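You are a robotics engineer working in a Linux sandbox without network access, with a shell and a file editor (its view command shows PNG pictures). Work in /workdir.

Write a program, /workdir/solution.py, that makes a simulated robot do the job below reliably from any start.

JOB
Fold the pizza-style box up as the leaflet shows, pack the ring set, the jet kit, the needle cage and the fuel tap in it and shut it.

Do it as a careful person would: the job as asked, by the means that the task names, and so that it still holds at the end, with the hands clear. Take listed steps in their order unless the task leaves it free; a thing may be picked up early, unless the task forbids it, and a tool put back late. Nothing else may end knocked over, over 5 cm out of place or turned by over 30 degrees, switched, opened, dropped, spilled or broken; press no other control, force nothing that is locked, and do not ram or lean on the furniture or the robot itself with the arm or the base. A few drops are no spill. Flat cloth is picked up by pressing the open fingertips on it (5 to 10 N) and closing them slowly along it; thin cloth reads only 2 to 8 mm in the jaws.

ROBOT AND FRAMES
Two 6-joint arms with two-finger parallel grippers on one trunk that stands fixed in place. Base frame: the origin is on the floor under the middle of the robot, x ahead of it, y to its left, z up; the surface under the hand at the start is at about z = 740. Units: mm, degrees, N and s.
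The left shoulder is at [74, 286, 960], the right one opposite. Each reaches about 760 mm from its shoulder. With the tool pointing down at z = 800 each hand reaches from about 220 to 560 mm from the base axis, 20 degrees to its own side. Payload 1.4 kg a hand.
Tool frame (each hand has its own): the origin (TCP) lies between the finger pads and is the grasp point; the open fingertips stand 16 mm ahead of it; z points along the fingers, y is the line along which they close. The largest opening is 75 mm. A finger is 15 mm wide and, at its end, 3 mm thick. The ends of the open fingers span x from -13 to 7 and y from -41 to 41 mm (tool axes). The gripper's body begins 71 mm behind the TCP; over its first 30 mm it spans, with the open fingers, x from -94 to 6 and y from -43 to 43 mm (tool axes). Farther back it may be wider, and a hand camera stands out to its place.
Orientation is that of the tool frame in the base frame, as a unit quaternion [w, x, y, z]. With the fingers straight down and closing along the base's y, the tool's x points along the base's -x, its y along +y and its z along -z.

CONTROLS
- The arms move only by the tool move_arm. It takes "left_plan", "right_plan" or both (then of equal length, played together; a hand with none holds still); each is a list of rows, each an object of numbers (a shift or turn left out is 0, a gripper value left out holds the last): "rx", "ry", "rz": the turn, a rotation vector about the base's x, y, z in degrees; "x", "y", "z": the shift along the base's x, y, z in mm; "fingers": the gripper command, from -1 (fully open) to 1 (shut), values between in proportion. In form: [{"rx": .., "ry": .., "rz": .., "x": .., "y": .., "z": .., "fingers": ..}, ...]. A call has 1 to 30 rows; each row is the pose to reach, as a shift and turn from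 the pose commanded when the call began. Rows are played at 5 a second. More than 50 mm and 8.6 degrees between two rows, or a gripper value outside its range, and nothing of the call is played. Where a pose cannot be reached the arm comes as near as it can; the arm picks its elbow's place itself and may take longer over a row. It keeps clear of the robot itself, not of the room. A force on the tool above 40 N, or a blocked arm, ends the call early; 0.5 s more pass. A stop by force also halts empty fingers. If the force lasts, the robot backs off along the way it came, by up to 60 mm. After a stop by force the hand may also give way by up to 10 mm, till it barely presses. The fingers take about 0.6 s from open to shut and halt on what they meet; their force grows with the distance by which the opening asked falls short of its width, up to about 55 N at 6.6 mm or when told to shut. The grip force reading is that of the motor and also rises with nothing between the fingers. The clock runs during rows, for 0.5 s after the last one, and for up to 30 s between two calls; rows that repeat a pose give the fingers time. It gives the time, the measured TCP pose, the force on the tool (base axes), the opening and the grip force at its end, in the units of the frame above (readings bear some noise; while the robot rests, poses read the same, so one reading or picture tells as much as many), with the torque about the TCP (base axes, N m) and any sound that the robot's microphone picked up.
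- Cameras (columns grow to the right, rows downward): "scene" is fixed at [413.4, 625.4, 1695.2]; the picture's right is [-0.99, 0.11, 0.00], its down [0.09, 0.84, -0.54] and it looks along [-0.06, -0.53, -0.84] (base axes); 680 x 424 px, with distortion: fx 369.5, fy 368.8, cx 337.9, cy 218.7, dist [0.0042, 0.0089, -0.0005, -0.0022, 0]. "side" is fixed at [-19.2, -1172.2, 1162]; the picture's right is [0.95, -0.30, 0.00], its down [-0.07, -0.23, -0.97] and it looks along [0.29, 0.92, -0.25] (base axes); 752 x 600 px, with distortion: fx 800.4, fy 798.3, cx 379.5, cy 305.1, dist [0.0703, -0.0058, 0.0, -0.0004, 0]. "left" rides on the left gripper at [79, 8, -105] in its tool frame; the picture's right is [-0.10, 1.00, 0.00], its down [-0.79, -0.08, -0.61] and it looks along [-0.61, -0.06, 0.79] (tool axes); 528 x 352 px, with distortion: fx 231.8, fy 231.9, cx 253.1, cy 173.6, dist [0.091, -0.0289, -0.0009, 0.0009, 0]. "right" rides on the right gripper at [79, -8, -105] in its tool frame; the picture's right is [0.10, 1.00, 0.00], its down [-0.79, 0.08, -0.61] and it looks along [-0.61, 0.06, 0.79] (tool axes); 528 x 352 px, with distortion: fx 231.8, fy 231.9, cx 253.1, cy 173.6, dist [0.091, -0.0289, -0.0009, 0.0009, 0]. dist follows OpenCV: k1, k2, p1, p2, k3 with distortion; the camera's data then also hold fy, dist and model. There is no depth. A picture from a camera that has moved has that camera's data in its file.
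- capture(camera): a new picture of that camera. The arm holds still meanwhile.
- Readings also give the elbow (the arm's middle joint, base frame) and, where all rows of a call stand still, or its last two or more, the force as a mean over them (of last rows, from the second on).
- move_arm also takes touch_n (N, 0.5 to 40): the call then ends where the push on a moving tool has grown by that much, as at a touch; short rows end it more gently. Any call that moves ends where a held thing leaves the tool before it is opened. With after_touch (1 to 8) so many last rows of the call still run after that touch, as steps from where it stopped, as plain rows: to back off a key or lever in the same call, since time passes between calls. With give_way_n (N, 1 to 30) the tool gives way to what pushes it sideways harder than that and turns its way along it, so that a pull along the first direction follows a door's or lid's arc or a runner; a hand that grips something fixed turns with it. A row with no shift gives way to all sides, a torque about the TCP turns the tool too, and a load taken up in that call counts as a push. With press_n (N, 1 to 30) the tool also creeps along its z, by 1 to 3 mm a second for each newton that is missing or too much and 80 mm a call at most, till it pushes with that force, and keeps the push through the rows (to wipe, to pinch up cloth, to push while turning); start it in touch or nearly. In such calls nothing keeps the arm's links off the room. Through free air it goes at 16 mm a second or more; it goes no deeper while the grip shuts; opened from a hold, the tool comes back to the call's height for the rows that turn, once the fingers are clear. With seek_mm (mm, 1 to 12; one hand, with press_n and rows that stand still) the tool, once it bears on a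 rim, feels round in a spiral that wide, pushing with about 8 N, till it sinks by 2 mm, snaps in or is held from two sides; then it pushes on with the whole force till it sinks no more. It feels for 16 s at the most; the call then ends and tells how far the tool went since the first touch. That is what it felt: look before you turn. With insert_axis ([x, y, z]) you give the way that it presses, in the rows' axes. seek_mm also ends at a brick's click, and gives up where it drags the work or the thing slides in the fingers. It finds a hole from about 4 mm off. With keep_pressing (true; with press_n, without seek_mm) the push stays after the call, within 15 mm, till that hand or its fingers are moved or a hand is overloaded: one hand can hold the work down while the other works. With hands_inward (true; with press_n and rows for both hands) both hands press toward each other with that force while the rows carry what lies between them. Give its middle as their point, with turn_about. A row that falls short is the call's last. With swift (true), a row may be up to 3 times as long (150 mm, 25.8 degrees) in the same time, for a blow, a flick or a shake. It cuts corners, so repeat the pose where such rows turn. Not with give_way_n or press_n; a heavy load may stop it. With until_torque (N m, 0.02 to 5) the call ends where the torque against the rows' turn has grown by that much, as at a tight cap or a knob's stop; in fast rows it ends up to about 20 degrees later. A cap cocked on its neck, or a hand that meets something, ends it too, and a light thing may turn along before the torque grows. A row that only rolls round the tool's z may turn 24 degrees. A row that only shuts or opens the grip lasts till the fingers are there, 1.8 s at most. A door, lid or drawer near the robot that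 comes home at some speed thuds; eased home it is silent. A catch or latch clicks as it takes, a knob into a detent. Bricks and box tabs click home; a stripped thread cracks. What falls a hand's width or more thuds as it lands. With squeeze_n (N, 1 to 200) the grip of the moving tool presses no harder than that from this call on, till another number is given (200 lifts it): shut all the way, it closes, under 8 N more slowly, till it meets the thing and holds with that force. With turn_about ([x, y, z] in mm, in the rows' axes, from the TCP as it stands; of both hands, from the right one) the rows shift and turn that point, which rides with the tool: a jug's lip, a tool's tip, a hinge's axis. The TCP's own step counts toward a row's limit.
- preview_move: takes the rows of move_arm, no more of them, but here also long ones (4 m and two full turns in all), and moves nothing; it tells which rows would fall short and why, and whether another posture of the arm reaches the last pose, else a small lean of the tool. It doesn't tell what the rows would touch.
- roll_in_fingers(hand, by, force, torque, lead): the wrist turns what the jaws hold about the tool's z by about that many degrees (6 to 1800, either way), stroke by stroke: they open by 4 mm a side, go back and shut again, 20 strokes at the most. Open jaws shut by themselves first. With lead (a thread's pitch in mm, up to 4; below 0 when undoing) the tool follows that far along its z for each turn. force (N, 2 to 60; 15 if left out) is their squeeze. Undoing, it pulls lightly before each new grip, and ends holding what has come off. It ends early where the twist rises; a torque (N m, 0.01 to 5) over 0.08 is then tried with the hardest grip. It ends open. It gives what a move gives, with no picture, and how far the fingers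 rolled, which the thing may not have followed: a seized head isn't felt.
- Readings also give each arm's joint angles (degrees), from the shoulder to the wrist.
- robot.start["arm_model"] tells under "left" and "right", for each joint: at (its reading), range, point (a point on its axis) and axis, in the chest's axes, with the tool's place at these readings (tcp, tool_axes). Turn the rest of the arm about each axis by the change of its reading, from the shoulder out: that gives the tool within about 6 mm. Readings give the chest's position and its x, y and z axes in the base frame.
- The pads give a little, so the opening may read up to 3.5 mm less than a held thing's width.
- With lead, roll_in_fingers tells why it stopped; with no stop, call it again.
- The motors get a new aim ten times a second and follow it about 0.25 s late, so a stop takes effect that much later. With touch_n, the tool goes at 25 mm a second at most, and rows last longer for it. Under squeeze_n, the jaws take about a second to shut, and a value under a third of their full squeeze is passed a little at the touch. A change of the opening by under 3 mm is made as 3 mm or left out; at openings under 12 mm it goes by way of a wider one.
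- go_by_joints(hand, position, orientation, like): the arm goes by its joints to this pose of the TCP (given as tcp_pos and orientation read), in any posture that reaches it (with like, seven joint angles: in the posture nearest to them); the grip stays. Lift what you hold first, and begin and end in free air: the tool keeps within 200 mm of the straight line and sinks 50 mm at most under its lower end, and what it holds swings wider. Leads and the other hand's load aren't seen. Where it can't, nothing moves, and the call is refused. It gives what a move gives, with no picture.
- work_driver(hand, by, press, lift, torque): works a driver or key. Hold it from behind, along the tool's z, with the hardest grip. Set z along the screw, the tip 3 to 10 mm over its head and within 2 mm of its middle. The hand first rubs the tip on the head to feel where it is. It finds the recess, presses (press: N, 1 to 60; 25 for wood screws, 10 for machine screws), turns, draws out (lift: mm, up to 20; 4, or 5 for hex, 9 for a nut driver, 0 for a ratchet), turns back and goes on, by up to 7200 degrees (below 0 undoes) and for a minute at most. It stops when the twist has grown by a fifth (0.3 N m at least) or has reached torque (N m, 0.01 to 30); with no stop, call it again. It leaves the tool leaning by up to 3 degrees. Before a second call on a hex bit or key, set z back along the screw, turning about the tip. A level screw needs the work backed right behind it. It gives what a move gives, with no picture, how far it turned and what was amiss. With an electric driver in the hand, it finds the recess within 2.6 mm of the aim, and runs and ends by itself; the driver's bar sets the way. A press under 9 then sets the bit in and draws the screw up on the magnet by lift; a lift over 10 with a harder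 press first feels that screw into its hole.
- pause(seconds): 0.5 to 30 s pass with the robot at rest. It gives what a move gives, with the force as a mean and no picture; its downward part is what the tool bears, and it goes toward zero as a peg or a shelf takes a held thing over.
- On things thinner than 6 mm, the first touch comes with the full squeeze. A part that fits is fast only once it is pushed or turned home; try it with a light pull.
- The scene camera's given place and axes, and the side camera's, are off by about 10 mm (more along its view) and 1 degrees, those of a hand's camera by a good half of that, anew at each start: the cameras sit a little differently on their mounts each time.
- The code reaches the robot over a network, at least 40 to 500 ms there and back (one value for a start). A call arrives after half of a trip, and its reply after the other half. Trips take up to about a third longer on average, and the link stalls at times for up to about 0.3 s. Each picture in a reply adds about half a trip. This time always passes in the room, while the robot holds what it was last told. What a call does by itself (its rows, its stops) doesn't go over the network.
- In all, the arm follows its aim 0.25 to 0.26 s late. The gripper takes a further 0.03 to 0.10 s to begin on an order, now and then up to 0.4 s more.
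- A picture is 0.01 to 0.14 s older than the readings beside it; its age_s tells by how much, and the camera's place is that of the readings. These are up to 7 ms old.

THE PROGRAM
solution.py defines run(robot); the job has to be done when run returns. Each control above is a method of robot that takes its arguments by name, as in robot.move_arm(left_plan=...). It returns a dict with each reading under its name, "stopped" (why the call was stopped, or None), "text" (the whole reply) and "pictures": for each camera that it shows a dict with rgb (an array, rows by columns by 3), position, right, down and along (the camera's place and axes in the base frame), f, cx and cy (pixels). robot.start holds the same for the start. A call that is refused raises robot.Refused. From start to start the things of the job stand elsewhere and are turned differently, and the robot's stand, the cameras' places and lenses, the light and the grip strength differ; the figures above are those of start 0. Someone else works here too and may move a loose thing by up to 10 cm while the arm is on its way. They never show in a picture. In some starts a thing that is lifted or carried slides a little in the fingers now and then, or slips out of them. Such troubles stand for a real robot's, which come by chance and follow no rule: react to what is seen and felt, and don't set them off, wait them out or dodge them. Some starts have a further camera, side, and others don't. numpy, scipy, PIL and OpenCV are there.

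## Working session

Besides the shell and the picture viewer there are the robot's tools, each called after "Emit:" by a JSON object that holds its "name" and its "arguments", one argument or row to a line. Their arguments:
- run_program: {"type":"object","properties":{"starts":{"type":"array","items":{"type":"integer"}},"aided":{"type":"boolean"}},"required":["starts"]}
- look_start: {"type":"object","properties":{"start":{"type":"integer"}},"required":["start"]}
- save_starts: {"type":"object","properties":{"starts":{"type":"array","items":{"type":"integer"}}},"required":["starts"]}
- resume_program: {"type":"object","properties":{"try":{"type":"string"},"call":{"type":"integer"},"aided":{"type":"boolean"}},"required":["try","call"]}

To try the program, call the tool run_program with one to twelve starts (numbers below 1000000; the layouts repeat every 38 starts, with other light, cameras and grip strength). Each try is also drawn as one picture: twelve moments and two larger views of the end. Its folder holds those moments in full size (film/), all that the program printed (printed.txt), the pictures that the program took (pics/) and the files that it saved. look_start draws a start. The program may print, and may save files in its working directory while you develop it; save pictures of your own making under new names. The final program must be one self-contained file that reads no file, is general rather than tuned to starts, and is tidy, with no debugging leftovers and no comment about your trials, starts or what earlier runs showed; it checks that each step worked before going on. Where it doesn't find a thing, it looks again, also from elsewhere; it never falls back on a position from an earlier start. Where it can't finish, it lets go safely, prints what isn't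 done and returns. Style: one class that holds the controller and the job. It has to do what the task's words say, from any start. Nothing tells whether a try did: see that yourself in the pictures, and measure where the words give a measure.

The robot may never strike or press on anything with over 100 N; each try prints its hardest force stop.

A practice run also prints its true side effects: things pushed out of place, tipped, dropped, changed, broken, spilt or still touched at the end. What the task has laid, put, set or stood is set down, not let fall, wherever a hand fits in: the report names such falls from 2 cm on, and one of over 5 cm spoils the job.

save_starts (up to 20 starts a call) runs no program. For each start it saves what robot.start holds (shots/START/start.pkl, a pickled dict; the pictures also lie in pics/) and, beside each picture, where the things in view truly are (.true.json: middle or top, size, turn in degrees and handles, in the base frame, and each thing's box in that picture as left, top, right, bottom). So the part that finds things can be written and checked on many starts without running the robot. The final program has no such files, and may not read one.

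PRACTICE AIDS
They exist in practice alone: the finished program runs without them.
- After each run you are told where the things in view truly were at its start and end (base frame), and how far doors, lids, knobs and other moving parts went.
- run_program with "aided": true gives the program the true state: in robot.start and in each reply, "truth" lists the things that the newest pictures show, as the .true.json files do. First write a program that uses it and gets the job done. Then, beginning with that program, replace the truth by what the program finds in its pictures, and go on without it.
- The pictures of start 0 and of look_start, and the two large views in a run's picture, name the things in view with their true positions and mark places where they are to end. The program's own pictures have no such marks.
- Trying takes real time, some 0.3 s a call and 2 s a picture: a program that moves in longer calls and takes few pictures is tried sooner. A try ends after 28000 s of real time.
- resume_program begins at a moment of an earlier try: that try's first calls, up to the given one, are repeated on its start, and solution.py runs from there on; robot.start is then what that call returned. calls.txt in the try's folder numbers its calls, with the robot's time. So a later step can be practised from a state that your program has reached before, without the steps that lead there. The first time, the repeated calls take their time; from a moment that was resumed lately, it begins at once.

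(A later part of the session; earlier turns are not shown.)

```bash
cd /workdir; cat src/g_front.py; cat src/j_job.py; cat build.sh; cat dev.py
```

```text
    def fork(self, flip, lean, along, s, z, tilt, width):
        """The pose whose leading fingertip stands s before the front wall's crease and z over it, with the other finger behind it."""
        middle, axis, out, up = crease("front wall", {})
        closing, pointing = flip * (up * sin(tilt) - out * cos(tilt)), -out * sin(tilt) - up * cos(tilt)
        R = np.c_[np.cross(closing, pointing), closing, pointing] @ ry(lean)
        tip = fingertip(R, pointing) * (1, 0, 1) + (0, flip * width / 2, 0)
        return (middle + axis * along + out * s + up * z - R @ tip, R), tip

    def lip(self, reach):
        """How far before the front wall's crease and how high a place on the inner wall lies."""
        wall, top, inner = np.cumsum([self.angles()[name] for name in FRONT[:3]])
        return sum(length * vec(cos(a), sin(a)) for length, a in ((49, wall), (6.8, top), (reach, inner)))

    def fork_stroke(self, steps, picks, alongs, walls=()):
        """Chooses how the right hand takes a stroke's steps and has the left hold the box; gives the grip, poses, openings and loads."""
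        def pose(grip, steeper, s, z, tilt, width, *_):
            return self.fork(*grip, s, z, min(tilt, 52 - steeper), width)

        obstacles, options = [self.obstacles({"front wall": wall, "inner wall": inner}, FRONT) for _, wall, inner in picks], []
        for flip, lean, along, steeper in product((-1, 1), (-15, 0, 15), alongs, (0, 8)):
            grip = flip, lean, flip * along
            score, path = self.rate("right", [pose(grip, steeper, *steps[i])[0] for i, *_ in picks], [steps[i][3] for i, *_ in picks], obstacles)
            heel, room = self.solve("right", *self.fork(flip, HEEL_LEAN, flip * along, -9, 16, 0, 10)[0]) if walls else (path[0], 10)
            if min(score, room) > 0:
                cost = abs(lean) / 5 + abs(along - alongs[0]) / 10 + steeper
                options.append((min(score, 8) + min(room, 10) - cost, path + [heel], (grip, steeper)))
        plan = self.team("right", options, obstacles[-1:], "reach the front wall with both hands", walls)
        if plan:
            poses, tips = zip(*(pose(*plan, *step) for step in steps))
            if self.approach("right", poses[0][0] - poses[0][1][:, 2] * 25, poses[0][1], steps[0][3]):
                return plan[0], poses, [step[3] for step in steps], [np.r_[0, step[4:], tip] for step, tip in zip(steps, tips)]

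    def fold_front(self, goes=8):
        """Raises the front wall, lays its flaps over the ears and presses them down till their tabs click."""
        for _ in range(goes):
            if self.angles()["front wall"] < 38:
                for ear in ("right front ear", "left front ear"):
                    self.turn_ear(ear, 68, 104)
                if self.lip(45)[1] < 16:
                    self.fold_flat("wall top", 28, "front")
                self.slide("front", 1.5)
                self.raise_front()
            else:
                self.slide("front", 2.5)
                if self.roll_over():
                    return
        raise Unfinished("lock the front wall")

    def raise_front(self):
        """Wedges the shut fingers under the front wall's flaps and on under the wall, and pushes it upright."""
        edge = max(self.lip(48)[0], 62)
        steps = [(s, 5.5, 52, 0, 0, 0) for s in (edge + 14, edge + 3, (edge + 56) / 2)] + [(58, 7, 52, 0, 1.5, 0.5)]
        steps += [(r * cos(a) + 2 * sin(a), r * sin(a), 52, 0, f * sin(a + 25), f * cos(a + 25)) for r, a, f in (
            (52, 15, 2), (47, 28, 2.5), (44, 42, 3), (42, 56, 3), (41, 69, 3.5), (40, 81, 4), (40, 91, 4.5))]
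        stroke = self.fork_stroke(steps, ((0, 0, 25), (5, 35, 30), (-1, 90, 30)), (0, 25, -25, 50, -50))
        if stroke:
            grip, poses, widths, loads = stroke
            self.steer("right", poses, widths, loads, (1, 4, 7, 9))
            back = [self.fork(*grip, s, z, 48, 0)[0] for s, z in ((16, 37), (30, 30), (48, 26), (75, 36), (95, 60), (90, 90))]
            self.follow("right", back, load=np.zeros(6), free=True)
            self.doubt(PLACE, (4, 4, 1.5))
            for name, angle, spread in (("front wall", 46, 10), ("wall top", 3, 3), ("inner wall", max(25, self.angles()["inner wall"]), 8)):
                self.expect(name, angle, spread)
            for name in SIDES + FRONT[3:]:
                self.expect(name, self.angles()[name] - 3 * (name in SIDES), 5)
            self.look("right", [{"front wall": a} for a in (0, 15, 30)])

    def roll_over(self):
        """Rolls the flaps over the ears with one finger while the other holds the front wall against the upright side."""
        s, z = self.lip(32)
        steps = [(max(s, 25) + 22, z, 52, 44, 0, 0), (max(s, 15), z, 52, 44, 1, 0), (max(s, 15) / 2 - 3, (z + 74) / 2, 52, 44, 2, 0),
                 (-10, 75, 52, 44, 3, -1), (-25, 74, 52, 44, 4, -2), (-29, 62, 40, 40, 2, -4), (-29, 48, 25, 34, 0.5, -5),
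                 (-26, 34, 10, 29, -0.5, -6), (-22, 20, 0, 25, 0, -6)]
        picks = (0, 50, 30), (4, 90, 60), (-1, 90, 150)
        if self.angles()["front wall"] > 75:
            steps, picks = [(-22, z, 0, 30, 0, 0) for z in np.linspace(45, 20, 9)], picks[-1:]
        stroke = self.fork_stroke(steps, picks, (56, 48, 62), SIDES[:1])
        if not stroke:
            return False
        hand, (grip, poses, widths, loads) = "right", stroke
        self.steer(hand, poses[:6], widths[:6], loads[:6], (2, 4, 5))
        for _ in range(10):
            whole = self.follow(hand, poses[6:7] + poses[6:], widths[6:7] + widths[6:], loads[6:7] + loads[6:], rest=2)
            whole = whole or any(self.follow(hand, poses[-1:] * 2, widths[-1], loads[-1], rest=2) for _ in range(3))
            if self.pose(hand)[0][2] < (59 if whole else 63) and self.seat_front(hand, grip, poses[-1]):
                break
            self.go(hand, *poses[5], widths[5], np.zeros(6), rest=2)
        p, R = self.fork(*grip, -10 if self.locked else -22, 22, 0, 30)[0]
        self.insist(hand, (vec(*p[:2], max(p[2], self.pose(hand)[0][2])), R), 34 if self.locked else 68)
        self.insist(hand, (p + UP * 70, R))
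        self.doubt(PLACE, (4, 4, 1.5))
        for name, angles in (("front wall", (53, 89.5)), ("wall top", (12, 88)), ("inner wall", (65, 91.5)), ("left front ear", (86, 90)),
                             ("right front ear", (80, 90)), ("left side", (90 if self.holder else 80, 89)), ("right side", (78, 89))):
            self.expect(name, angles[self.locked], 0.7 if self.locked else 8)
        caught = dict(zip(FRONT + SIDES, (90, 71, 108, 90, 90, 88, 88)))
        self.look(hand, [] if self.locked else [caught] + [dict(zip(FRONT, angles)) for angles in ((60, 40, 75), (48, 5, 40), (88, 20, 120))])
        return self.locked

    def seat_front(self, hand, grip, start):
        """Presses the doubled wall down with the gripper's body while the fingers knead it, till its tabs click.

        False if the wall turns out not to be between the fingers."""
        end = self.fork(grip[0], HEEL_LEAN, grip[2], -9, 16, -2, 10)[0]
        self.follow(hand, self.line(start, (end[0] + UP * 10, end[1]), 30), [24, 21, 18, 16], np.zeros(6), free=True)
        self.follow(hand, [end] * 3, 16, np.zeros(6))
        if self.pose(hand)[0][2] > 55:
            return False
        for force, width in ((10, 16), (10, 14), (17, 14)):
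            self.bear(hand, end, force, width)
        self.let_go()
        self.bear(hand, end, 27, 11)
        for force in (27, 27, 29, 29, 29):
            home = self.locked
            self.bear(hand, end, force, 6)
            self.bear(hand, end, force, 11)
            if home:
                break
        self.follow(hand, [end] * 4, 30, [np.r_[-UP * f, HEEL] for f in (20, 15, 7, 0)])
        return True

    def bear(self, hand, pose, force, width):
        """Leans the gripper's body on the front wall, harder in small steps, and then sets the fingers."""
        for _ in range(6):
            now = -self.load[hand][2]
            forces = now + min(force - now, 7) * vec(0.4, 0.8, 1)
            self.follow(hand, [pose] * 3, width if now > force - 7.1 else None, [np.r_[-UP * f, HEEL] for f in forces], rest=2)
            if -self.load[hand][2] > force - 0.1:
                return

    # ------------------------------------------------------------ the job

    def fold_sides(self):
        sides = list(SIDES[::1 if self.state[0] > 385 else -1])
        try:
            self.fold_flat(sides[0], 76, "front")
        except Unfinished:
            sides.reverse()
            self.fold_flat(sides[0], 76, "front")
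        for side in sides[::-1]:
            self.fold_flat(side, 76, "front")

    def turn_front_ears(self):
        self.slide("front")
        for ear in ("right front ear", "left front ear"):
            self.turn_ear(ear, 71, 100)

    def turn_back_ears(self):
        for ear, slack in (("right back ear", 1), ("left back ear", 1.5)):
            self.slide(ear, slack)
            self.turn_ear(ear, 86, 100)

    def fold_wings(self):
        for name, goal in (("lid flap", 80), ("left lid wing", 90), ("right lid wing", 90)):
            self.fold_flat(name, goal, "back")

    def lift_lid(self):
        self.slide("lid")
        for low in (65, 65, 45, 35, 35):
            wall, lid = self.angles()["back wall"], self.angles()["lid"]
            if wall + lid < 10:
                self.raise_lid()
            else:
                self.stand_lid(low)
                if self.angles()["back wall"] > 24:
                    return
        raise Unfinished("stand the back wall and the lid up")

    def pack_parts(self):
        for name in PARTS:
            self.pack(name)

    def retire(self):
        self.let_go()
        for hand in HANDS:
            self.park(hand)

    def steps(self):
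        return [self.survey, self.clear_way, self.fold_sides, self.turn_front_ears, self.fold_front, self.turn_back_ears,
                self.fold_wings, self.lift_lid, self.pack_parts, self.shut, self.retire]
#!/bin/bash
cd /workdir/src; cat a_model.py f_consts.py b_vision.py c_control.py d_look.py e_fold.py $(ls g_*.py h_*.py i_*.py j_*.py 2>/dev/null) > ../sol.py
from sol import *
import sol,pickle,time,json,inspect,copy
np.set_printoptions(precision=1,suppress=True,linewidth=200)
SH={'left side':'LS','right side':'RS','left front ear':'LFE','right front ear':'RFE','left back ear':'LBE','right back ear':'RBE','front wall':'FW','wall top':'WT','inner wall':'IW','back wall':'BW','lid':'LID','left lid wing':'LW','right lid wing':'RW','lid flap':'FL'}
def log(*a):
    with open('log.txt','a') as f: print(' '.join(' '.join(map(str,a)).split()).replace('[ ','['),file=f)
class Spy:
    def __init__(s,r): s.r=r; s.n=0; s.start=r.start; s.Refused=r.Refused; s.truth={}; s.take(r.start)
    def take(s,rep):
        s.now={t['name']:t for t in rep.get('truth',[])}; s.truth.update(s.now); return rep
    def __getattr__(s,k):
        def f(**kw):
            s.n+=1; return s.take(getattr(s.r,k)(**kw))
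        return f
def outline(s,name,pic,sc=2):
    im=cv2.resize(pic['rgb'],None,fx=sc,fy=sc,interpolation=cv2.INTER_CUBIC); R,c,_=s.camera(name); A,S=s.panels()
    for P,Rp,t in zip(OUTLINES,A,S):
        Q=np.vstack([np.linspace(a,b,max(2,int(np.linalg.norm(a-b)/2))) for a,b in zip(P,np.roll(P,-1,0))])
        X=np.c_[Q,np.full(len(Q),3.*(((c-t)@Rp)[2]>1.5))]@Rp.T+t; vis=cast(A,S,c,X)[1]>.985
        for u in project(pic,X[vis&(((X-c)@R)[:,2]>20)],R,c).clip(-999,2000): cv2.circle(im,tuple(int(v) for v in ((u+.5)*sc-.5)*16),8,(255,0,0),-1,cv2.LINE_AA,4)
    return im[...,::-1]
def caller(): return next((f.function for f in inspect.stack(0)[2:] if f.function not in('follow','go','play','steer','look','fit','approach','gauge')),'')
def slim(r): return {k:v for k,v in r.items() if k not in('pictures','truth')}
class Dev(BoxPacker):
    aid=False
    def __init__(s,robot):
        super().__init__(Spy(robot)); s.old={}; log('start',time.strftime('%H:%M:%S'))
    def tang(s,t=None):
        t=s.robot.truth if t is None else t; return {k:t['pizza-style box '+k]['now'] for k in SH if 'pizza-style box '+k in t}
    def tbox(s):
        b=s.robot.truth.get('pizza-style box'); return b and vec(*b['centre'][:2],b['yaw'])
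    def usetruth(s):
        s.state[PLACE]=s.tbox(); s.cov[PLACE]=0; s.cov[:,PLACE]=0; s.cov[PLACE,PLACE]=.5
        for k,v in s.tang(s.robot.now).items(): s.expect(k,v,.5)
    def status(s):
        b=s.robot.truth.get('pizza-style box'); t=s.tang(); ch={k:v for k,v in t.items() if abs(v-s.old.get(k,0))>1.4}; s.old.update(ch); out='|'
        if b and abs(s.tbox()-s.old.get('box',0)).max()>1.5: s.old['box']=s.tbox(); out+=f" {b['centre'][0]:.0f} {b['centre'][1]:.0f} {b['yaw']:.0f}"
        if b and b['tilt']: out+=' t%d'%b['tilt']
        for k in PARTS:
            if k in s.robot.now:
                v=vec(*s.robot.now[k]['centre'],s.robot.now[k]['yaw'],s.robot.now[k]['tilt'])
                if k in s.old and abs(v-s.old[k]).max()>2.5: out+=f' {k[:4]}{v.round()}'.replace('. ',' ').replace('.]',']')
                if k not in s.old or abs(v-s.old[k]).max()>2.5: s.old[k]=v
        return out+' '+' '.join(f'{SH[k]}={v:.0f}' for k,v in ch.items())
    def play(s,paths,*a,**k):
        tag=caller(); ok=super().play(paths,*a,**k); L=s.reply; msg=f"{s.robot.n} {L['t']:.0f}s {tag}"; B=s.box()[1]
        for h in paths:
            p,R=s.pose(h); g,G=s.pose(h,s.aim[h]); msg+=f" {h[0]}:{p.round()} e{(p-g).round()} a{turn_of(R@G.T).round()} F{(vec(*L[h+'_force'])@B).round()} w{L[h+'_width']:.0f}/{L[h+'_finger_force']:.0f} D{np.linalg.norm(s.sent[h][0]-s.reading(h)[0]):.0f}".replace('. ',' ').replace('.]',']').replace('-0 ','0 ').replace('-0]','0]')
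        extra=[l[:130] for l in L['text'].split('\n') if not l.startswith(('t:','left_','right_','chest','left joints allow','right joints allow','stops so far'))]
        log(msg,s.status(),extra or ''); return ok
    def note(s,*a): log('  ',*a)
    def capture(s,name):
        pic=super().capture(name); s.shot=s.robot.n
        if name in HANDS: pickle.dump(dict(name=name,tag=caller(),pic=pic,me=s.dump(),reply=slim(s.reply),box=s.tbox(),ang=s.tang(s.robot.now),truth=s.robot.now,known=s.robot.truth),open(f'look{s.robot.n:03d}.pkl','wb'))
        return pic
    def locate(s,name,pic,*a,**k):
        if s.aid: s.usetruth()
        before=s.pose(name)[0]; r=super().locate(name,pic,*a,**k); t=s.tang(s.robot.now); be=None if s.tbox() is None else s.state[PLACE]-s.tbox()
        log(s.robot.n,' look',name[0],f'{s.fitted:.2f}','' if r else 'LOST','d',(s.pose(name)[0]-before).round(),*(['boxerr',be.round()] if be is not None and abs(be/(5,5,1.5)).max()>1 else []),*[f'{SH[k]}~{s.angles()[k]:.0f}({v:.0f})' for k,v in t.items() if abs(v-s.angles()[k])>3.5],s.status())
        cv2.imwrite(f'look{s.robot.n:03d}.jpg',outline(s,name,pic,1.5)); return r
    def choose(s,options,what):
        o=super().choose(options,what)
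        if what!='see the box': log('  choose',what,len(options),round(max(x[0] for x in options),1),*[np.round(x[0]) if isinstance(x,tuple) and np.ndim(x[0])==1 else x[:3] if isinstance(x,tuple) else round(x) if isinstance(x,float) else x for x in [*o,*getattr(o[0],'args',[])[1:2]] if isinstance(x,(str,float,int,tuple))])
        return o
    def dump(s): return copy.deepcopy({k:v for k,v in s.__dict__.items() if k not in('robot','reply')})
    def mark(s,name):
        pickle.dump((s.dump(),s.robot.n,s.robot.truth,slim(s.reply)),open(f'{name}.pkl','wb')); log('MARK',name,'call',s.robot.n,f"{s.reply['t']:.0f}s",time.strftime('%H:%M:%S'),s.tbox(),*[f'{SH[k]}={v:.0f}' for k,v in s.tang().items() if abs(v)>2])
    def load_me(s,d):
        s.__dict__.update(copy.deepcopy(d))
        if len(s.state)==50: k=np.r_[0:24,36:50]; s.state=s.state[k]; s.cov=s.cov[np.ix_(k,k)]; s.leaflet=np.zeros((0,3))
    def restore(s,f):
        d,s.robot.n,t,s.reply=pickle.load(open('/workdir/runs/'+f+'.pkl','rb')); s.load_me(d); s.robot.truth={**t,**s.robot.truth}
    def relook(s,f):
        d=pickle.load(open('/workdir/runs/'+f+'.pkl','rb')); s.load_me(d['me']); s.reply=d['reply']; s.robot.n=int(f[-3:]); s.robot.truth={**d['truth'],**s.robot.truth}; s.robot.now=d['truth']; s.locate(d['name'],d['pic'])
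    def snap(s,*cams):
        for c in cams:
            pic=s.capture(c); keep=s.state.copy(),s.cov.copy(); s.usetruth(); cv2.imwrite(f'look{s.robot.n:03d}.jpg',outline(s,c,pic,1.5) if c in HANDS else pic['rgb'][...,::-1]); s.state,s.cov=keep
    def job(s,first=None,last=None):
        import traceback
        on=first is None
        try:
            for f in s.steps():
                on=on or f.__name__==first
                if on: f(); s.mark(f.__name__)
                if f.__name__==last: break
            log('END ok')
        except Unfinished as e: log('END FAIL',e)
        except Exception: log('END CRASH',traceback.format_exc())
    def trial_sight(s,*names):
        view=s.view('right',s.capture('right'))
        for name in names:
            place,score=find_part((*view[:-1],view[-1]-UP*1),name,s.table); t=s.robot.truth[name]
            log('   INBOX',name,round(float(score),2),None if place is None else s.in_box(vec(*place[:2],TABLE),DOWN)[0][:2].round(),'true',((vec(*t['centre'][:2])-s.tbox()[:2])@rz(s.tbox()[2])[:2,:2]).round(),t['centre'][2],t['tilt'])
    def trial_over(s):
        s.travel('right',s.nearest('right',vec(-25,-15,130),rx(10)@DOWN),OPEN); s.trial_sight(*PARTS)
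```

```bash
cd /workdir; ps aux | grep sim.py | head; cat /tmp/dry.txt; cat src/c_control.py
```

```text
agent    14463  0.0  0.0   4320  2672 ?        S    16:58   0:00 grep sim.py
0 24s MARK retire [380. 10. -8.] 657 ['END ok'] !!=[]
1 24s MARK retire [380. 10. -8.] 639 ['END ok'] !!=[]

# ---------------------------------------------------------------- the controller and the job

# What is estimated: the box's pose, each arm's joint and place errors, and the creases' angles.
BOX, PLACE = np.arange(6), np.array([0, 1, 5])
ERRORS = {"left": np.arange(6, 15), "right": np.arange(15, 24)}
ANGLE = {name: 24 + i for i, name in enumerate(CREASES)}
DOUBT = np.r_[30, 30, 0.3, 0.05, 0.05, 8, np.tile([1.2, 1.5, 1.5, 2.5, 2.5, 2.5, 2, 2, 2], 2), np.full(len(CREASES), 0.2)]


class Unfinished(Exception):
    """A step of the job could not be done."""


class BoxPacker:
    def __init__(self, robot):
        self.robot, self.reply = robot, robot.start
        self.state, self.cov = np.zeros(len(DOUBT)), np.diag(DOUBT ** 2)
        self.state[:3] = 400, 100, TABLE
        self.mount = {h: (CAMERA_AXES[h], vec(79, 8 * SIDE[h], -105)) for h in HANDS}
        self.sent = {h: self.reading(h) for h in HANDS}     # the pose last commanded
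        self.aim = {h: self.joints(h) for h in HANDS}       # the joint readings last aimed at
        self.way = {h: np.zeros(6) for h in HANDS}          # the way each joint last went
        self.load = {h: np.zeros(6) for h in HANDS}         # the push last asked for, and its place in the tool frame
        self.adrift = dict.fromkeys(HANDS, 0.0)             # the variance that a stop has left in the commanded joints
        self.holder = None                                  # the hand that holds the box still
        self.locked = False                                 # whether the front wall's tabs are home
        self.table = vec(150, -600)                         # the near edge and the right end of the table
        self.room = np.zeros((0, 2))                        # places well within the table's edges
        self.leaflet = np.zeros((0, 3))                     # points on the leaflet's face
        self.parts = {}                                     # where each part was last seen or set down
        self.blue = {}                                      # the table's hues in each camera

    # ------------------------------------------------------------ where things are

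    def reading(self, hand):
        w, x, y, z = self.reply[hand + "_orientation"]
        return vec(*self.reply[hand + "_tcp_pos"]), Rotation.from_quat([x, y, z, w]).as_matrix()

    def joints(self, hand):
        return inverse(hand, *self.reading(hand))[0]

    def width(self, hand):
        return self.reply[hand + "_width"]

    def box(self):
        return self.state[:3].copy(), rz(self.state[5]) @ ry(self.state[4]) @ rx(self.state[3])

    def angles(self):
        return {name: self.state[i] for name, i in ANGLE.items()}

    def arm(self, hand, q=None):
        """Like forward, but where the arm truly is when its joints read q."""
        error = self.state[ERRORS[hand]]
        p, R, places, axes = forward(hand, (self.joints(hand) - SLACK * self.way[hand] if q is None else q) + error[:6])
        return p + error[6:], R, places + error[6:], axes

    def pose(self, hand, q=None):
        """The tool's true pose in the box frame."""
        return self.in_box(*self.arm(hand, q)[:2])

    def in_box(self, p, R):
        """A pose of the base frame in the box frame."""
        origin, axes = self.box()
        return (p - origin) @ axes, axes.T @ R

    def solve(self, hand, p, R):
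        """The joint readings for a true pose in the box frame, and their room."""
        (origin, axes), error = self.box(), self.state[ERRORS[hand]]
        q = inverse(hand, origin + axes @ p - error[6:], axes @ R)
        return q[0] - error[:6], q[1]

    def doubt(self, indices, spread):
        self.cov[indices, indices] += np.square(spread)

    def expect(self, name, angle, spread):
        """Forgets what was known about a crease's angle."""
        i = ANGLE[name]
        self.state[i], self.cov[i], self.cov[:, i] = angle, 0, 0
        self.cov[i, i] = spread ** 2

    # ------------------------------------------------------------ moving

    def give(self, hand, q, load):
        """How far the joints yield to a push (box frame) at a place on the tool."""
        p, R, places, axes = forward(hand, q)
        return np.degrees(np.cross(axes, p + R @ load[3:] - places) @ (self.box()[1] @ load[:3]) / 1000 / STIFFNESS)

    def commands(self, hand, path, loads, rows):
        """The poses to command so that the soft joints, with their friction and the load, follow a path."""
        poses, last, way = [], self.joints(hand) - SLACK * self.way[hand], np.zeros(6)
        for i in range(rows):
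            q, load = path[min(i, len(path) - 1)], loads[min(i, len(loads) - 1)]
            moves = abs(q - last) > 0.05
            way, last = np.where(moves, np.sign(q - last), way), np.where(moves, q, last)
            places, give = forward(hand, q)[2], self.give(hand, q, load)
            burden = 0.022 * np.linalg.norm((places[3] + places[4] - 2 * places[1])[:2]) / 2 - give[1]
            command = q + SAG + (FRICTION + SLACK + vec(0, 0.1, 0, 0, 0, 0) * abs(burden)) * way + give
            poses.append(forward(hand, np.clip(command, LIMITS[:, 0] + 0.5, LIMITS[:, 1] - 0.5))[:2])
        self.aim[hand], self.load[hand], self.way[hand] = q, load, np.where(way != 0, way, self.way[hand])
        return poses

    def play(self, paths, widths={}, loads={}, rest=1, free=False, **options):
        """Plays paths of joint readings with their openings and loads; False if the robot cut them short."""
        rows, start = max(map(len, paths.values())) + rest, {h: self.joints(h) for h in paths}
        poses = {h: [self.sent[h]] + self.commands(h, path, np.atleast_2d(loads.get(h, self.load[h])), rows)
                 for h, path in paths.items()}
        steps = []
        for i in range(rows):
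            moves = {h: (*P[i], P[i + 1][0] - P[i][0], turn_of(P[i + 1][1] @ P[i][1].T)) for h, P in poses.items()}
            n = 1 + int(max(max(np.linalg.norm(shift) / 49, np.linalg.norm(rot) / 8.5) for _, _, shift, rot in moves.values()))
            steps += [(i, {h: (p + shift * k / n, turn(rot * k / n) @ R) for h, (p, R, shift, rot) in moves.items()})
                      for k in range(1, n + 1)]
        whole = True
        while steps and whole:
            part, steps, plans = steps[:30], steps[30:], {}
            before = dict(self.sent)
            for h in paths:
                (p0, R0), plans[h + "_plan"] = self.sent[h], []
                for i, step in part:
                    row = dict(zip(("x", "y", "z", "rx", "ry", "rz"), np.r_[step[h][0] - p0, turn_of(step[h][1] @ R0.T)].tolist()))
                    if widths.get(h) is not None:
                        row["fingers"] = float(np.clip(1 - 2 * np.take(widths[h], i, mode="clip") / OPEN, -1, 1))
                    plans[h + "_plan"].append(row)
                self.sent[h] = part[-1][1][h]
            self.reply = self.robot.move_arm(**plans, **options)
            self.locked = self.locked or "click" in self.reply["text"]
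            short = re.search(r"out of reach.*?row (\d+).*?short by ([\d.]+)", self.reply["text"])
            whole = not (self.reply["stopped"] or short)
            if self.reply["stopped"]:
                self.resume(*HANDS)
            elif short:
                for h in paths:
                    (p, R), (p1, _) = ([before[h]] + [step[h] for _, step in part])[int(short[1]) - 1:][:2]
                    self.resume(h)
                    self.sent[h] = p + (p1 - p) * max(0, 1 - float(short[2]) / (np.linalg.norm(p1 - p) + 0.1)), R
        for h in paths:
            moved = np.minimum(abs(self.joints(h) - start[h]), 30)
            self.doubt(ERRORS[h][:6], np.sqrt(0.003 * moved + 0.0001 * moved ** 2) + np.minimum(moved, 0.3) * vec(2, 2, 2, 4, 4, 4) / 10)
            if free and rest and np.linalg.norm(self.sent[h][0] - self.reading(h)[0]) > 45:
                self.resume(h)
                whole = False
            if free and whole and rest and self.adrift[h] > 0.01:
                gain = self.adrift[h] / (self.adrift[h] + 0.05 + 0.1 * (moved.max() > 12))
                short = (self.aim[h] + SLACK * self.way[h] - self.joints(h)) * (moved > 0.1)
                self.sent[h] = forward(h, inverse(h, *self.sent[h])[0] - gain * short)[:2]
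                self.adrift[h] *= 1 - gain
        return whole

    def follow(self, hand, poses, width=None, load=None, **options):
        """Moves one hand through poses in the box frame."""
        return self.play({hand: [self.nearest(hand, *pose) for pose in poses]}, {hand: width},
                         {} if load is None else {hand: load}, **options)

    def grip(self, hand, width, squeeze=200):
        """Moves the fingers alone and returns their opening."""
        self.reply = self.robot.move_arm(**{hand + "_plan": [{"fingers": 1 - 2 * width / OPEN}]}, squeeze_n=squeeze)
        if self.reply["stopped"]:
            self.resume(*HANDS)
        return self.width(hand)

    def resume(self, *hands):
        """Takes up the measured poses as the commanded ones, as the robot does after a stop."""
        for h in hands:
            self.sent[h], self.aim[h], self.adrift[h], self.load[h] = self.reading(h), self.joints(h), 4.0, np.zeros(6)

    def steer(self, hand, poses, widths, loads, ends):
        """Like follow, but in parts that end at these rows; each part makes up for the lag that the last one left."""
        offset = np.zeros(3)
        for a, b in zip((0, *ends), (*ends, len(poses))):
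            self.follow(hand, [(p + offset, R) for p, R in poses[a:b]], widths[a:b], loads[a:b])
            offset = np.clip(offset + 0.7 * (poses[b - 1][0] - self.pose(hand)[0]), -10, 10)

    def line(self, start, end, step=30):
        (p0, R0), (p, R) = start, end
        rot = turn_of(R @ R0.T)
        n = 1 + int(max(np.linalg.norm(p - p0), 5 * np.linalg.norm(rot)) / step)
        return [(p0 + (p - p0) * k / n, turn(rot * k / n) @ R0) for k in range(1, n + 1)]

    def go(self, hand, p, R, width=None, load=None, step=30, **options):
        return self.follow(hand, self.line(self.pose(hand, self.aim[hand]), (p, R), step), width, load, **options)

    def insist(self, hand, pose, width=None):
        """Goes to a pose with no load, taking the move up again where the robot stops it."""
        return any(self.go(hand, *pose, width, np.zeros(6), free=True) for _ in range(4))

    def nearest(self, hand, p, R):
        """Joint readings that put the tool at p, leaning it outward from R as far as that needs."""
        q, room = self.solve(hand, p, R)
        if room > 0:
            return q
        level = self.box()[1].T @ forward(hand, q)[3][1]
        tries = [self.solve(hand, p, turn(-level * lean) @ R) for lean in range(0, 61, 4)]
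        return next((q for q, room in tries if room > 2), max(tries, key=lambda t: t[1])[0])

    # ------------------------------------------------------------ keeping clear

    def obstacles(self, angles={}, touched=()):
        """The raised panels, with these angles changed, and the parts: axes, shifts, bounds, rim points, and which may be touched."""
        blocks = []
        for i, (R, shift) in enumerate(zip(*frames({**self.angles(), **angles}))):
            rim = RIMS[i] @ R.T + shift
            if rim[:, 2].max() > 6:
                blocks.append((R, shift, LOW[i], HIGH[i], NAMES[i] in touched, rim))
        for name, place in self.parts.items():
            if name not in touched:
                (shift, R), corner = self.in_box(vec(*place[:2], TABLE), rz(place[2])), vec(*PARTS[name][0]) * (0.5, 0.5, 1)
                rim = np.array(list(product((-1, -0.5, 0, 0.5, 1), (-1, 0, 1), (1,)))) * corner @ R.T + shift
                blocks.append((R, shift, corner * (-1, -1, 0), corner, False, rim))
        *columns, rims = zip(*blocks, (np.eye(3), np.zeros(3), LOW[0] - 99 * UP, HIGH[0] - 99 * UP, False, -99 * UP[None]))
        return (*map(np.array, columns), np.vstack(rims), np.repeat(columns[-1], [len(rim) for rim in rims]))

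    def clearance(self, hand, q, width, obstacles):
        """The room round a hand to the table, the box and what stands near; the fingers' ends need less."""
        p, R = self.pose(hand, q)
        axes, shifts, low, high, touched, rims, rim_touched = obstacles
        own = hand_points(width)
        points, rims = own @ R.T + p, (rims - p) @ R
        room = (points[8:, 2] + np.interp(own[8:, 2], (-20, 10), (0, 12))).min()
        gaps = box_distance((points - shifts[:, None]) @ axes, low[:, None], high[:, None])
        for gap, z, touch in ((gaps, own[:, 2], touched[:, None]), (hand_distance(rims, width) - CARD / 2, rims[:, 2], rim_touched)):
            room = min(room, (gap + np.where(touch, np.interp(z, (-45, -15), (3, 25)), np.interp(z, (-30, 10), (-4, 0)))).min())
        centres, radii = balls(hand, q)
        return min(room, body_gap(hand, q, width), (cdist(self.leaflet, centres) - radii).min(initial=99) - 10)

    def rate(self, hand, poses, widths, obstacles, press=0):
        """How well a hand can take these poses: the least of its margins, counted up to what is ample, and its joints."""
        path, worst = [], 12
        for pose in poses:
            q, room = self.solve(hand, *pose)
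            path.append(q)
            worst = min(worst, room * 1.5 - 3)
            if worst <= 0:
                return worst, path
        for i, q in enumerate(path):
            width = np.take(widths, i, mode="clip")
            worst = worst > 0 and min(worst, self.clearance(hand, q, width, obstacles[min(i, len(obstacles) - 1)]))
            if press and worst > 0:
                worst = min(worst, body_gap(hand, q + self.give(hand, q, vec(0, 0, -press, 0, 0, TIP)), width))
        return worst, path

    def route(self, hand, goal, height):
        """Joint path up to a height, across and down to the goal."""
        ends = []
        for q in (self.aim[hand], goal):
            p, R = self.pose(hand, q)
            n = int(np.ceil(max(0, height - p[2]) / 35))
            ends.append([q] + [self.nearest(hand, p + UP * (height - p[2]) * k / n, R) for k in range(1, n + 1)])
        a, b = ends[0][-1], ends[1][-1]
        (p0, R0), (p1, R1) = forward(hand, a)[:2], forward(hand, b)[:2]
        n = 1 + int(max(np.linalg.norm(p1 - p0) / 42, np.linalg.norm(turn_of(R1 @ R0.T)) / 7.5, abs(b - a).max() / 8))
        across = list(np.linspace(a, b, n + 1)[1:])
        return ends[0][1:] + across + ends[1][-2::-1], across[:-1]

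    def park(self, hand):
        pose = self.in_box(vec(300, 400 * SIDE[hand], TABLE + 190), ry(-15) @ DOWN)
        self.travel(hand, self.nearest(hand, *pose), rest=0, alone=True)

    def make_room(self, hand, path):
        """Parks the other hand if it is near this hand's path."""
        other = OTHER[hand]
        if min(gap_between(balls(hand, q), balls(other, self.aim[other])) for q in path) < 70:
            self.let_go()
            self.park(other)

    def travel(self, hand, goal, width=None, rest=2, alone=False, later=()):
        """Brings a hand to these joint readings over everything in the way, first parking the other hand if it is near."""
        if self.holder == hand:
            self.holder = None
        opening = self.width(hand) if width is None else width
        near = np.linalg.norm(self.pose(hand, goal)[0] - self.pose(hand)[0]) < 80 and abs(goal - self.aim[hand]).max() < 30
        best, obstacles = None, self.obstacles()
        for height in (0,) * bool(near) + (85, 120, 170, 230, 290):
            path, across = self.route(hand, goal, height)
            room = min([25] + [self.clearance(hand, q, max(opening, self.width(hand)), obstacles) for q in across])
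            if best is None or room > best[0]:
                best = room, path
            if room > 10:
                break
        path = best[1]
        if not alone and self.holder is None:
            self.make_room(hand, [*path, *later])
        widths = None if width is None else [self.width(hand)] * min(2, len(path) - 1) + [width]
        return self.play({hand: path}, {hand: widths}, {hand: np.zeros(6)}, rest=rest, free=True)
```

```bash
cd /workdir; cat src/i_parts.py; cat lg.sh
```

```text
    # ------------------------------------------------------------ the parts

    def part_grip(self, place, way, lean, short, level=0):
        """The pose that holds a part whose underside lies at a place, so far short of its middle and over the table."""
        heading = rz(place[2] + way)
        R = heading @ ry(-lean) @ DOWN
        p = vec(*place[:2], 0) - R @ PAD - heading[:, 0] * short
        p[2] = TABLE + level + 2 - (R @ fingertip(R, -UP))[2]
        return self.in_box(p, R)

    def sight(self, name, highs=(0,)):
        """Seeks a part in a new picture, with a liking for its last place; gives the fit, the place, and by which of these heights
        the right hand is higher than it reads, as told by the part's size."""
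        view, last, found = self.view("right", self.capture("right")), self.parts.get(name, np.zeros(3)), [(0, None, 0)]
        for high in highs:
            place, score = find_part((*view[:-1], view[-1] + UP * (high + 2)), name, self.table)
            if score:
                found.append((score - high ** 2 / 1e4 + 0.08 * (np.linalg.norm((place - last)[:2]) < 25), place, high))
        self.note("sight", name, *max(found, key=lambda sighting: sighting[0]))
        return max(found, key=lambda sighting: sighting[0])

    def seek(self, name):
        """Looks for a part where it was last, and then all over its half of the table."""
        last, sightings = [self.parts[name][:2]] if name in self.parts else [], []
        for spot in last + [(320, -340), (480, -330), (620, -220), (470, -140), (310, -140), (400, 20)]:
            spot, obstacles, options = self.in_box(vec(*spot, TABLE), DOWN)[0], [self.obstacles()], []
            for R, cost in self.leanings("right", spot, range(-30, 51, 10), range(-90, 91, 30)):
                score, path = self.rate("right", [(spot - R[:, 2] * 145, R)], OPEN, obstacles)
                options += [(score - 4 * cost, path[0])] * int(score > 4)
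            if options:
                self.travel("right", self.choose(options, name), OPEN)
                sightings.append(self.sight(name, (-12, 0))[:2])
                if sightings[-1][0] > SURE:
                    break
        self.parts[name] = self.choose([sighting for sighting in sightings if sighting[0] > LIKELY], f"find the {name}")

    def packed(self, name):
        """Whether a part was last seen within the box's walls."""
        return name in self.parts and abs(self.in_box(vec(*self.parts[name][:2], TABLE), DOWN)[0]).max() < 72

    def plan_move(self, name, targets, level, failed):
        """How to grip a part, its width there, the opening for it, and the pose and the place, of these (cost, place) targets, where to set it down."""
        (length, width, _), obstacles, options, floor = PARTS[name][0], [self.obstacles({}, [name])], [], CARD * self.packed(name)
        for way, lean, short in product(range(0, 360, 90), (*range(-30, 41, 10), 45), (0, 13)):
            size = length if way % 180 else width
            if level and size > width + 5 or short and lean < 40:
                continue
            for opening, skew in product((OPEN, size + 14)[:1 + (size < 58)], (0, -12, 12, -24, 24)[:1 if size > 62 else 5]):
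                p, R = self.part_grip(self.parts[name], way + skew, lean, short, floor)
                score, path = self.rate("right", [(p + UP * z, R) for z in (0, 25, 60)], opening, obstacles)
                if score > 0:
                    score = min(score, 8) - (OPEN - opening) / 2 - sum(8 for grip in failed if abs(grip[0] - way) < 45 and grip[1] == lean)
                    break
            else:
                continue
            for cost, place in targets:
                ends = []
                for swing in (0, 180) if level else (-way,):
                    p, R = self.part_grip(place, way + swing - (way % 180 if level else 0), lean, short, level)
                    room, end = self.rate("right", [(p, R), (p + UP * (66 if level else 30), R)], size + 10, obstacles)
                    if room > 0:
                        total = score + min(room, 6) - cost - abs(lean - 10) / 10 - abs(skew) / 5 - (size - width) / 3 - short / 4
                        plan = (way + skew, lean, short), size, opening, (p, R), place + (0, 0, swing * (not level))
                        ends.append((total - abs(end[0] - path[0]).max() / 60, plan))
                options += ends
                if ends:
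                    break
        return self.choose(options, name) if options else None

    def move_part(self, name, targets, level=0, goes=8):
        """Takes a part to the first of some places that can be reached; False if none can."""
        failed = []
        for _ in range(goes):
            if name not in self.parts:
                self.seek(name)
            if level and np.linalg.norm((self.parts[name] - targets()[0][1])[:2]) < 15:
                return True
            plan, before, floor = self.plan_move(name, targets(), level, failed), self.parts[name], CARD * self.packed(name)
            if plan is None:
                return False
            grip, size, opening, end, place = plan
            (p, R), hover = self.part_grip(before, *grip), 52 + max(grip[1], 0) * 0.6 + 6 * floor
            if not self.travel("right", self.nearest("right", p + UP * hover, R), OPEN):
                failed.append(grip)
                continue
            score, seen, high = self.sight(name, range(-18, 7, 6))
            if score < SURE:
                failed.append(grip)
                self.seek(name)
                continue
            self.parts[name] = seen
            period = 90 if PARTS[name][0][0] == PARTS[name][0][1] else 180
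            change = seen - before
            change[2] = (change[2] + period / 2) % period - period / 2
            if np.linalg.norm(change / (25, 25, 15)) > 1:
                continue
            p, R = self.part_grip(before + change, *grip, floor - 0.7 * high)
            heights = np.array((42, 30, 22, 15, 9, 4, 0)) + np.r_[6 * floor, 8 * floor, 4 * floor, np.zeros(4)]
            self.steer("right", [(p + UP * z, R) for z in heights], [opening] * 7, [np.zeros(6)] * 7, (2,))
            if -6 < self.grip("right", 0, 25) - size < 6:
                try:
                    arrived = self.carry(end, level or floor)
                except Unfinished:
                    self.travel("right", self.nearest("right", p + UP * 30, R))
                    self.set_down((p, R), size)
                    raise
                if arrived:
                    self.set_down(end, size)
                    self.parts[name] = place
                    score, seen, _ = self.sight(name)
                    if score > LIKELY and np.linalg.norm((seen - place)[:2]) < 50:
                        return True
                    self.seek(name)
                    if self.packed(name) or not level:
                        return True
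                    continue
            failed.append(grip)
            (p, R), _ = self.pose("right"), self.grip("right", opening)
            self.follow("right", [(p + UP * z, R) for z in (15, 35, 55)], free=True)
            self.parts[name] = vec(*self.arm("right")[0][:2], before[2])
            self.seek(name)
        raise Unfinished(f"pick up the {name}")

    def carry(self, end, boxed):
        """Carries what the right hand holds to over a pose, low but clear of the box's walls; False if it slips out."""
        (p, R), width, goal = self.pose("right", self.aim["right"]), self.width("right"), self.nearest("right", *end)
        n = 3 + int(max(np.linalg.norm(end[0] - p) / 30, abs(goal - self.aim["right"]).max() / 7))
        poses = [(p + UP * 15, R)]
        for at, q in zip(np.linspace(p, end[0], n), np.linspace(self.aim["right"], goal, n)):
            high = np.interp(box_distance(at[:2], -90, 90), (60, 110), (66, 32)) if boxed else 32
            poses.append((at + UP * high, self.pose("right", q)[1]))
        poses.append((end[0] + UP * (42 if boxed else 32), end[1]))
        self.make_room("right", [self.nearest("right", *pose) for pose in poses])
        there = self.follow("right", poses, rest=2, free=True)
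        for _ in range(3):
            if abs(self.width("right") - width) > 5:
                return False
            if there and (abs(end[0][:2]).max() > 90 or self.look("right")):
                break
            there = self.travel("right", self.nearest("right", *poses[-1]))
        return abs(self.width("right") - width) < 5

    def set_down(self, end, size):
        (p, R), high = end, self.pose("right")[0][2] - end[0][2]
        heights = [high, *np.arange(high - 4, 14, -12), 11, 6, 1, -2]
        self.steer("right", [(p + UP * z, R) for z in heights], [0] * len(heights), [np.zeros(6)] * len(heights), (2,))
        self.grip("right", min(size + 10, OPEN))
        p, R = self.pose("right")
        self.follow("right", [(p + UP * z, R) for z in (8, 25, 50, 75)], free=True)

    def station(self, name):
        """The place for the box that suits a stage of the work, lies on the table and keeps clear of the leaflet."""
        near, far = np.array(STATIONS[name], float)
        axes, shifts = frames(self.angles())
        rim = np.vstack([points @ R.T + shift for points, R, shift in zip(RIMS, axes, shifts)])[::3]
        options = []
        for x, swing in product(range(350, 451, 5), (0, -4, 4)):
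            place = near + (far - near) * (x - near[0]) / (far[0] - near[0]) + (0, 0, swing)
            gap = cdist(rim @ rz(place[2]).T + (*place[:2], TABLE), self.leaflet).min(initial=99)
            options.append((min(gap, 40) / 2 - max(0, self.table[0] + 90 - x) / 3 - abs(x - near[0]) / 15 - abs(swing) / 2, place))
        return max(options, key=lambda option: option[0])[1]

    def in_way(self, places):
        """How deep places lie in the room that the blank needs on its way to its first station and there."""
        depths = []
        for x, y, swing in np.linspace(self.state[PLACE], self.station("front"), 5)[1:]:
            local = (places - (x, y)) @ rz(swing)[:2, :2]
            depths.append(np.minimum(200 - abs(local[..., 0]), local[..., 1] + np.interp(abs(local[..., 0]), (130, 200), (310, 215))))
        return np.max(depths, 0)

    def free_places(self, name, cost):
        """Places where a part can stand free on the table, the cheapest first."""
        places = self.room[(self.room < (680, 0)).all(1)]
        others = [place[:2] for other, place in self.parts.items() if other != name]
        places = places[(cdist(places, np.reshape(others, (-1, 2))).min(1, initial=99) > 76) & (cdist(places, self.leaflet[:, :2]).min(1, initial=99) > 70)]
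        costs = cost(places)
        return [(costs[i], vec(*places[i], atan(places[i, 1] + 300, places[i, 0] - 60))) for i in np.argsort(costs)[:40]]

    def clear_way(self):
        """Sets the parts that lie where the box is folded aside."""
        def cost(places):
            return np.maximum(self.in_way(places) + 10, 0) / 2 + abs(np.linalg.norm(places - (60, -300), axis=1) - 300) / 60 + places[:, 1] / 100

        for name in sorted(PARTS, key=lambda n: self.parts.get(n, (0, 0))[1]):
            if name not in self.parts or self.in_way(self.parts[name][:2]) > 0:
                self.move_part(name, lambda: self.free_places(name, cost))

    def pack(self, name):
        def slot():
            origin, axes = self.box()
            return [(0, vec(*(origin + axes @ (*PARTS[name][3], 0))[:2], self.state[5] + 90))]

        def cost(places):
            return np.linalg.norm(places - self.state[:2] - (0, -260), axis=1) / 30

        for _ in range(2):
            if self.move_part(name, slot, CARD) or self.packed(name):
                return
            self.move_part(name, lambda: self.free_places(name, cost))
        raise Unfinished(f"reach the {name}")
#!/bin/bash
# lg.sh dir pattern : compact log
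grep -E "${2:-.}" /workdir/runs/$1/log.txt | sed -E 's/ a\[[^]]*\]//; s/\[.stopped in row ([0-9]+) \((right|left) hand\): (.{12}).*/STOP \1 \3/; s/ [0-9]+s / /' | cut -c1-${3:-140}
```

```bash
cd /workdir; for d in runs/077_start*; do echo $d $(grep -E "choose reach the front" $d/log.txt | sed -E 's/.*hands//' | tr '\n' ';' | cut -c1-200) $(grep -c roll_over $d/log.txt); done; ./lg.sh 077_start77 "roll_over|seat_front|bear|reach the front" 150 | head -70
```

```text
runs/077_start106 13 33.0 [1 0 50] 49; 18 37.0 [1 0 56] 48 left side; 15
runs/077_start41 27 38.0 [1 0 0] 52; 18 35.7 [1 0 48] 43 left side; 17
runs/077_start43 26 35.0 [1 -15 0] 48; 18 35.9 [1 0 48] 44 left side; 13
runs/077_start44 27 38.0 [1 0 0] 51; 18 36.2 [1 0 56] 43 left side; 13
runs/077_start47 15 37.2 [1 0 0] 48; 18 35.9 [1 0 56] 42 left side; 13
runs/077_start51 25 38.0 [1 0 0] 50; 25 38.0 [1 0 0] 55; 18 37.0 [1 0 56] 51 left side; 17
runs/077_start76 26 38.0 [1 0 0] 47; 18 36.6 [1 0 56] 44 left side; 11
runs/077_start77 24 38.0 [1 0 0] 46; 18 32.5 [1 15 56] 41 left side; 18 34.0 [1 15 56] 45 left side; 14 36.1 [1 0 48] 36; 43
runs/077_start78 27 38.0 [1 0 0] 47; 18 33.5 [1 15 56] 44 left side; 18 36.8 [1 0 48] 38; 35
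runs/077_start80 27 38.0 [1 0 0] 51; 18 37.0 [1 0 56] 48 left side; 11
runs/077_start86 28 38.0 [1 0 0] 47; 18 37.0 [1 0 56] 50 left side; 18 40.0 [1 0 56] 48; 13
runs/077_start91 25 37.6 [1 0 0] 61; 18 33.4 [1 0 48] 37 left side; 13
choose reach the front wall with both hands 24 38.0 [1 0 0] 46
choose reach the front wall with both hands 18 32.5 [1 15 56] 41 left side
choose reach the front wall with both hands 18 34.0 [1 15 56] 45 left side
187 roll_over r:[-59 -166 62] e[-3 5 -1] F[9 -3 -4] w44/0 D11 |
188 roll_over r:[-62 -106 70] e[-8 6 0] F[7 -4 -3] w44/0 D14 | RFE=88 FW=86 WT=5 IW=27
189 roll_over r:[-58 -95 69] e[-8 4 0] F[-7 -2 2] w44/0 D18 | LFE=90 RFE=95 FW=90 WT=8 IW=33
190 roll_over r:[-55 -90 68] e[-6 4 5] F[7 -4 3] w40/1 D17 | RFE=99 WT=12 IW=46
191 roll_over r:[-54 -74 75] e[2 8 36] F[-3 -3 22] w24/0 D57 | RS=74 RFE=104 WT=18 IW=60
192 roll_over r:[-57 -90 70] e[-1 -1 6] F[-8 1 4] w40/0 D8 | RFE=94 WT=12 IW=45
193 roll_over r:[-55 -75 70] e[1 7 32] F[-1 -2 21] w25/0 D53 | RS=79 RFE=96 WT=16 IW=78
194 roll_over r:[-57 -92 68] e[-1 -3 4] F[-7 0 3] w40/0 D7 | RS=77 RFE=90 FW=89 WT=10 IW=55
195 roll_over r:[-55 -75 68] e[1 7 30] F[-2 -2 20] w25/0 D51 | RS=79 RFE=92 FW=91 WT=13 IW=87
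196 roll_over r:[-57 -91 66] e[-1 -2 3] F[-7 1 3] w40/0 D5 | RS=77 RFE=89 FW=89 WT=10 IW=62
197 roll_over r:[-55 -75 68] e[1 7 30] F[-3 -3 20] w25/0 D51 | RS=80 RFE=93 FW=91 WT=12 IW=87
198 roll_over r:[-57 -91 66] e[-1 -3 2] F[-8 0 3] w40/0 D5 | RS=77 RFE=88 FW=86 WT=10 IW=68
199 roll_over r:[-56 -73 69] e[0 9 31] F[-2 -2 21] w25/1 D52 | RS=79 RFE=96 FW=91 IW=84
200 roll_over r:[-58 -92 67] e[-2 -3 3] F[-7 1 3] w40/0 D7 | RS=77 RFE=88 FW=85 IW=66
201 roll_over r:[-56 -73 69] e[0 9 31] F[-2 -3 21] w25/1 D53 | RS=79 RFE=97 FW=91 WT=12 IW=83
202 roll_over r:[-58 -91 66] e[-2 -2 3] F[-7 1 3] w40/0 D6 | RS=77 RFE=88 FW=86 IW=68
203 roll_over r:[-56 -73 69] e[1 9 31] F[-2 -2 21] w25/1 D53 | RS=79 RFE=97 FW=91 IW=83
204 roll_over r:[-58 -91 67] e[-2 -2 3] F[-8 1 2] w40/0 D6 | RS=77 RFE=88 FW=86 WT=10 IW=67
205 roll_over r:[-56 -73 69] e[0 9 31] F[-1 -2 21] w25/1 D53 | RS=79 RFE=97 FW=91 WT=12 IW=84
206 roll_over r:[-58 -91 67] e[-2 -2 3] F[-8 1 3] w40/0 D6 | RS=77 RFE=88 FW=85 WT=10 IW=67
207 roll_over r:[-56 -73 69] e[0 9 31] F[-2 -3 20] w25/1 D53 | RS=79 RFE=97 FW=91 WT=12 IW=83
208 roll_over r:[-58 -91 66] e[-1 -2 3] F[-8 2 4] w40/0 D6 | RS=77 RFE=88 FW=86 WT=10 IW=67
209 roll_over r:[-56 -72 70] e[1 10 31] F[-2 -2 19] w25/1 D53 | RS=79 RFE=97 FW=91 WT=12 IW=83
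210 roll_over r:[-58 -91 67] e[-2 -2 3] F[-8 1 4] w40/0 D6 | RS=77 RFE=88 FW=85 IW=68
choose reach the front wall with both hands 14 36.1 [1 0 48] 36
216 roll_over r:[-54 -131 64] e[-7 6 1] F[6 -4 -2] w44/0 D12 | RS=72 RFE=80 FW=64 WT=7 IW=57
217 roll_over r:[-48 -104 67] e[-5 8 -1] F[5 -4 -2] w44/0 D10 | RFE=86 FW=82
218 roll_over r:[-47 -93 66] e[-5 7 -3] F[7 -5 -2] w44/1 D9 | RFE=98 FW=90
219 roll_over r:[-46 -93 66] e[-4 2 0] F[5 -4 2] w40/1 D9 | RFE=100 WT=9 IW=62
220 roll_over r:[-45 -79 75] e[2 3 37] F[-3 -4 27] w25/0 D56 | RS=75 RFE=103 WT=11 IW=70
221 roll_over r:[-47 -92 66] e[0 -3 2] F[-6 1 3] w40/0 D5 | RFE=96 WT=10 IW=66
222 roll_over r:[-45 -79 70] e[2 3 32] F[-3 -4 25] w26/6 D51 | RS=79 IW=84
223 roll_over r:[-47 -91 66] e[0 -2 3] F[-5 0 3] w40/0 D5 | RS=77 RFE=90 FW=89 IW=67
224 roll_over r:[-45 -80 66] e[2 2 28] F[-3 -3 23] w26/6 D47 | RS=80 RFE=91 FW=91 IW=94
225 roll_over r:[-47 -90 66] e[0 -2 2] F[-6 2 3] w40/0 D4 | RS=77 RFE=89 FW=88 IW=70
226 roll_over r:[-45 -80 67] e[2 2 29] F[-4 -3 22] w26/8 D48 | RS=79 RFE=91 FW=91 IW=93
227 roll_over r:[-47 -90 64] e[1 -2 1] F[-7 1 3] w40/0 D3 | RS=78 RFE=89 FW=89 IW=71
228 roll_over r:[-45 -80 67] e[3 2 29] F[-3 -4 23] w26/6 D48 | RS=80 RFE=91 FW=91 IW=94
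229 roll_over r:[-47 -91 66] e[1 -3 3] F[-6 0 3] w40/0 D5 | RS=77 RFE=89 FW=88 IW=69
230 roll_over r:[-45 -80 64] e[2 2 26] F[-2 -2 21] w26/5 D45 | RS=80 RFE=91 FW=90 IW=100
231 roll_over r:[-47 -91 64] e[0 -3 1] F[-7 1 2] w40/0 D3 | RS=77 RFE=88 FW=85 IW=76
232 roll_over r:[-44 -81 67] e[1 -1 0] F[1 -1 3] w25/2 D0 | RS=81 RFE=91 FW=90 WT=12 IW=101 STOP 9 the force on
234 seat_front r:[-41 -83 61] e[4 4 16] F[-7 -2 8] w19/26 D4 | RS=84 IW=117
235 seat_front r:[-40 -84 57] e[5 3 22] F[0 -2 19] w18/18 D36 | WT=21 IW=121
236 roll_over r:[-56 -94 42] e[-9 -6 -22] F[7 -1 -4] w40/3 D31 | 402 -45 11 t1 RS=86 RFE=89 FW=87 WT=13 IW=116
237 roll_over r:[-56 -90 41] e[1 -1 0] F[0 -1 0] w34/1 D0 | 401 -41 11 IW=120 STOP 2 the held thi
239 seat_front r:[-42 -86 42] e[0 1 0] F[-1 0 0] w15/6 D0 | 408 -37 12 WT=43 IW=126 STOP 6 the held thi
240 seat_front r:[-43 -87 39] e[3 0 4] F[1 -2 4] w14/6 D18 |
241 bear r:[-44 -86 36] e[2 1 1] F[6 0 12] w14/4 D37 | WT=46
242 bear r:[-44 -86 35] e[1 1 0] F[2 0 16] w17/0 D46 | IW=123
243 bear r:[-44 -87 38] e[1 -1 0] F[-2 -1 2] w13/7 D0 | WT=48 STOP 4 the held thi
244 bear r:[-44 -88 35] e[2 -1 1] F[-4 -1 14] w13/7 D32 |
245 bear r:[-45 -86 35] e[1 1 0] F[-1 -1 17] w13/7 D46 |
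246 bear r:[-45 -87 33] e[0 0 -2] F[-5 0 23] w13/6 D62 | WT=52 IW=121
250 bear r:[-48 -88 27] e[-2 -1 -7] F[6 2 28] w13/4 D76 | t1 WT=69 IW=107
251 bear r:[-45 -87 34] e[-1 1 0] F[-3 -1 6] w11/2 D0 | WT=82 IW=98 ['heard: click, click', 'stopped in row 3 (right hand): the held thing left the to
252 seat_front r:[-45 -87 35] e[1 0 0] F[3 0 2] w30/0 D8 | 407 -29 11
```

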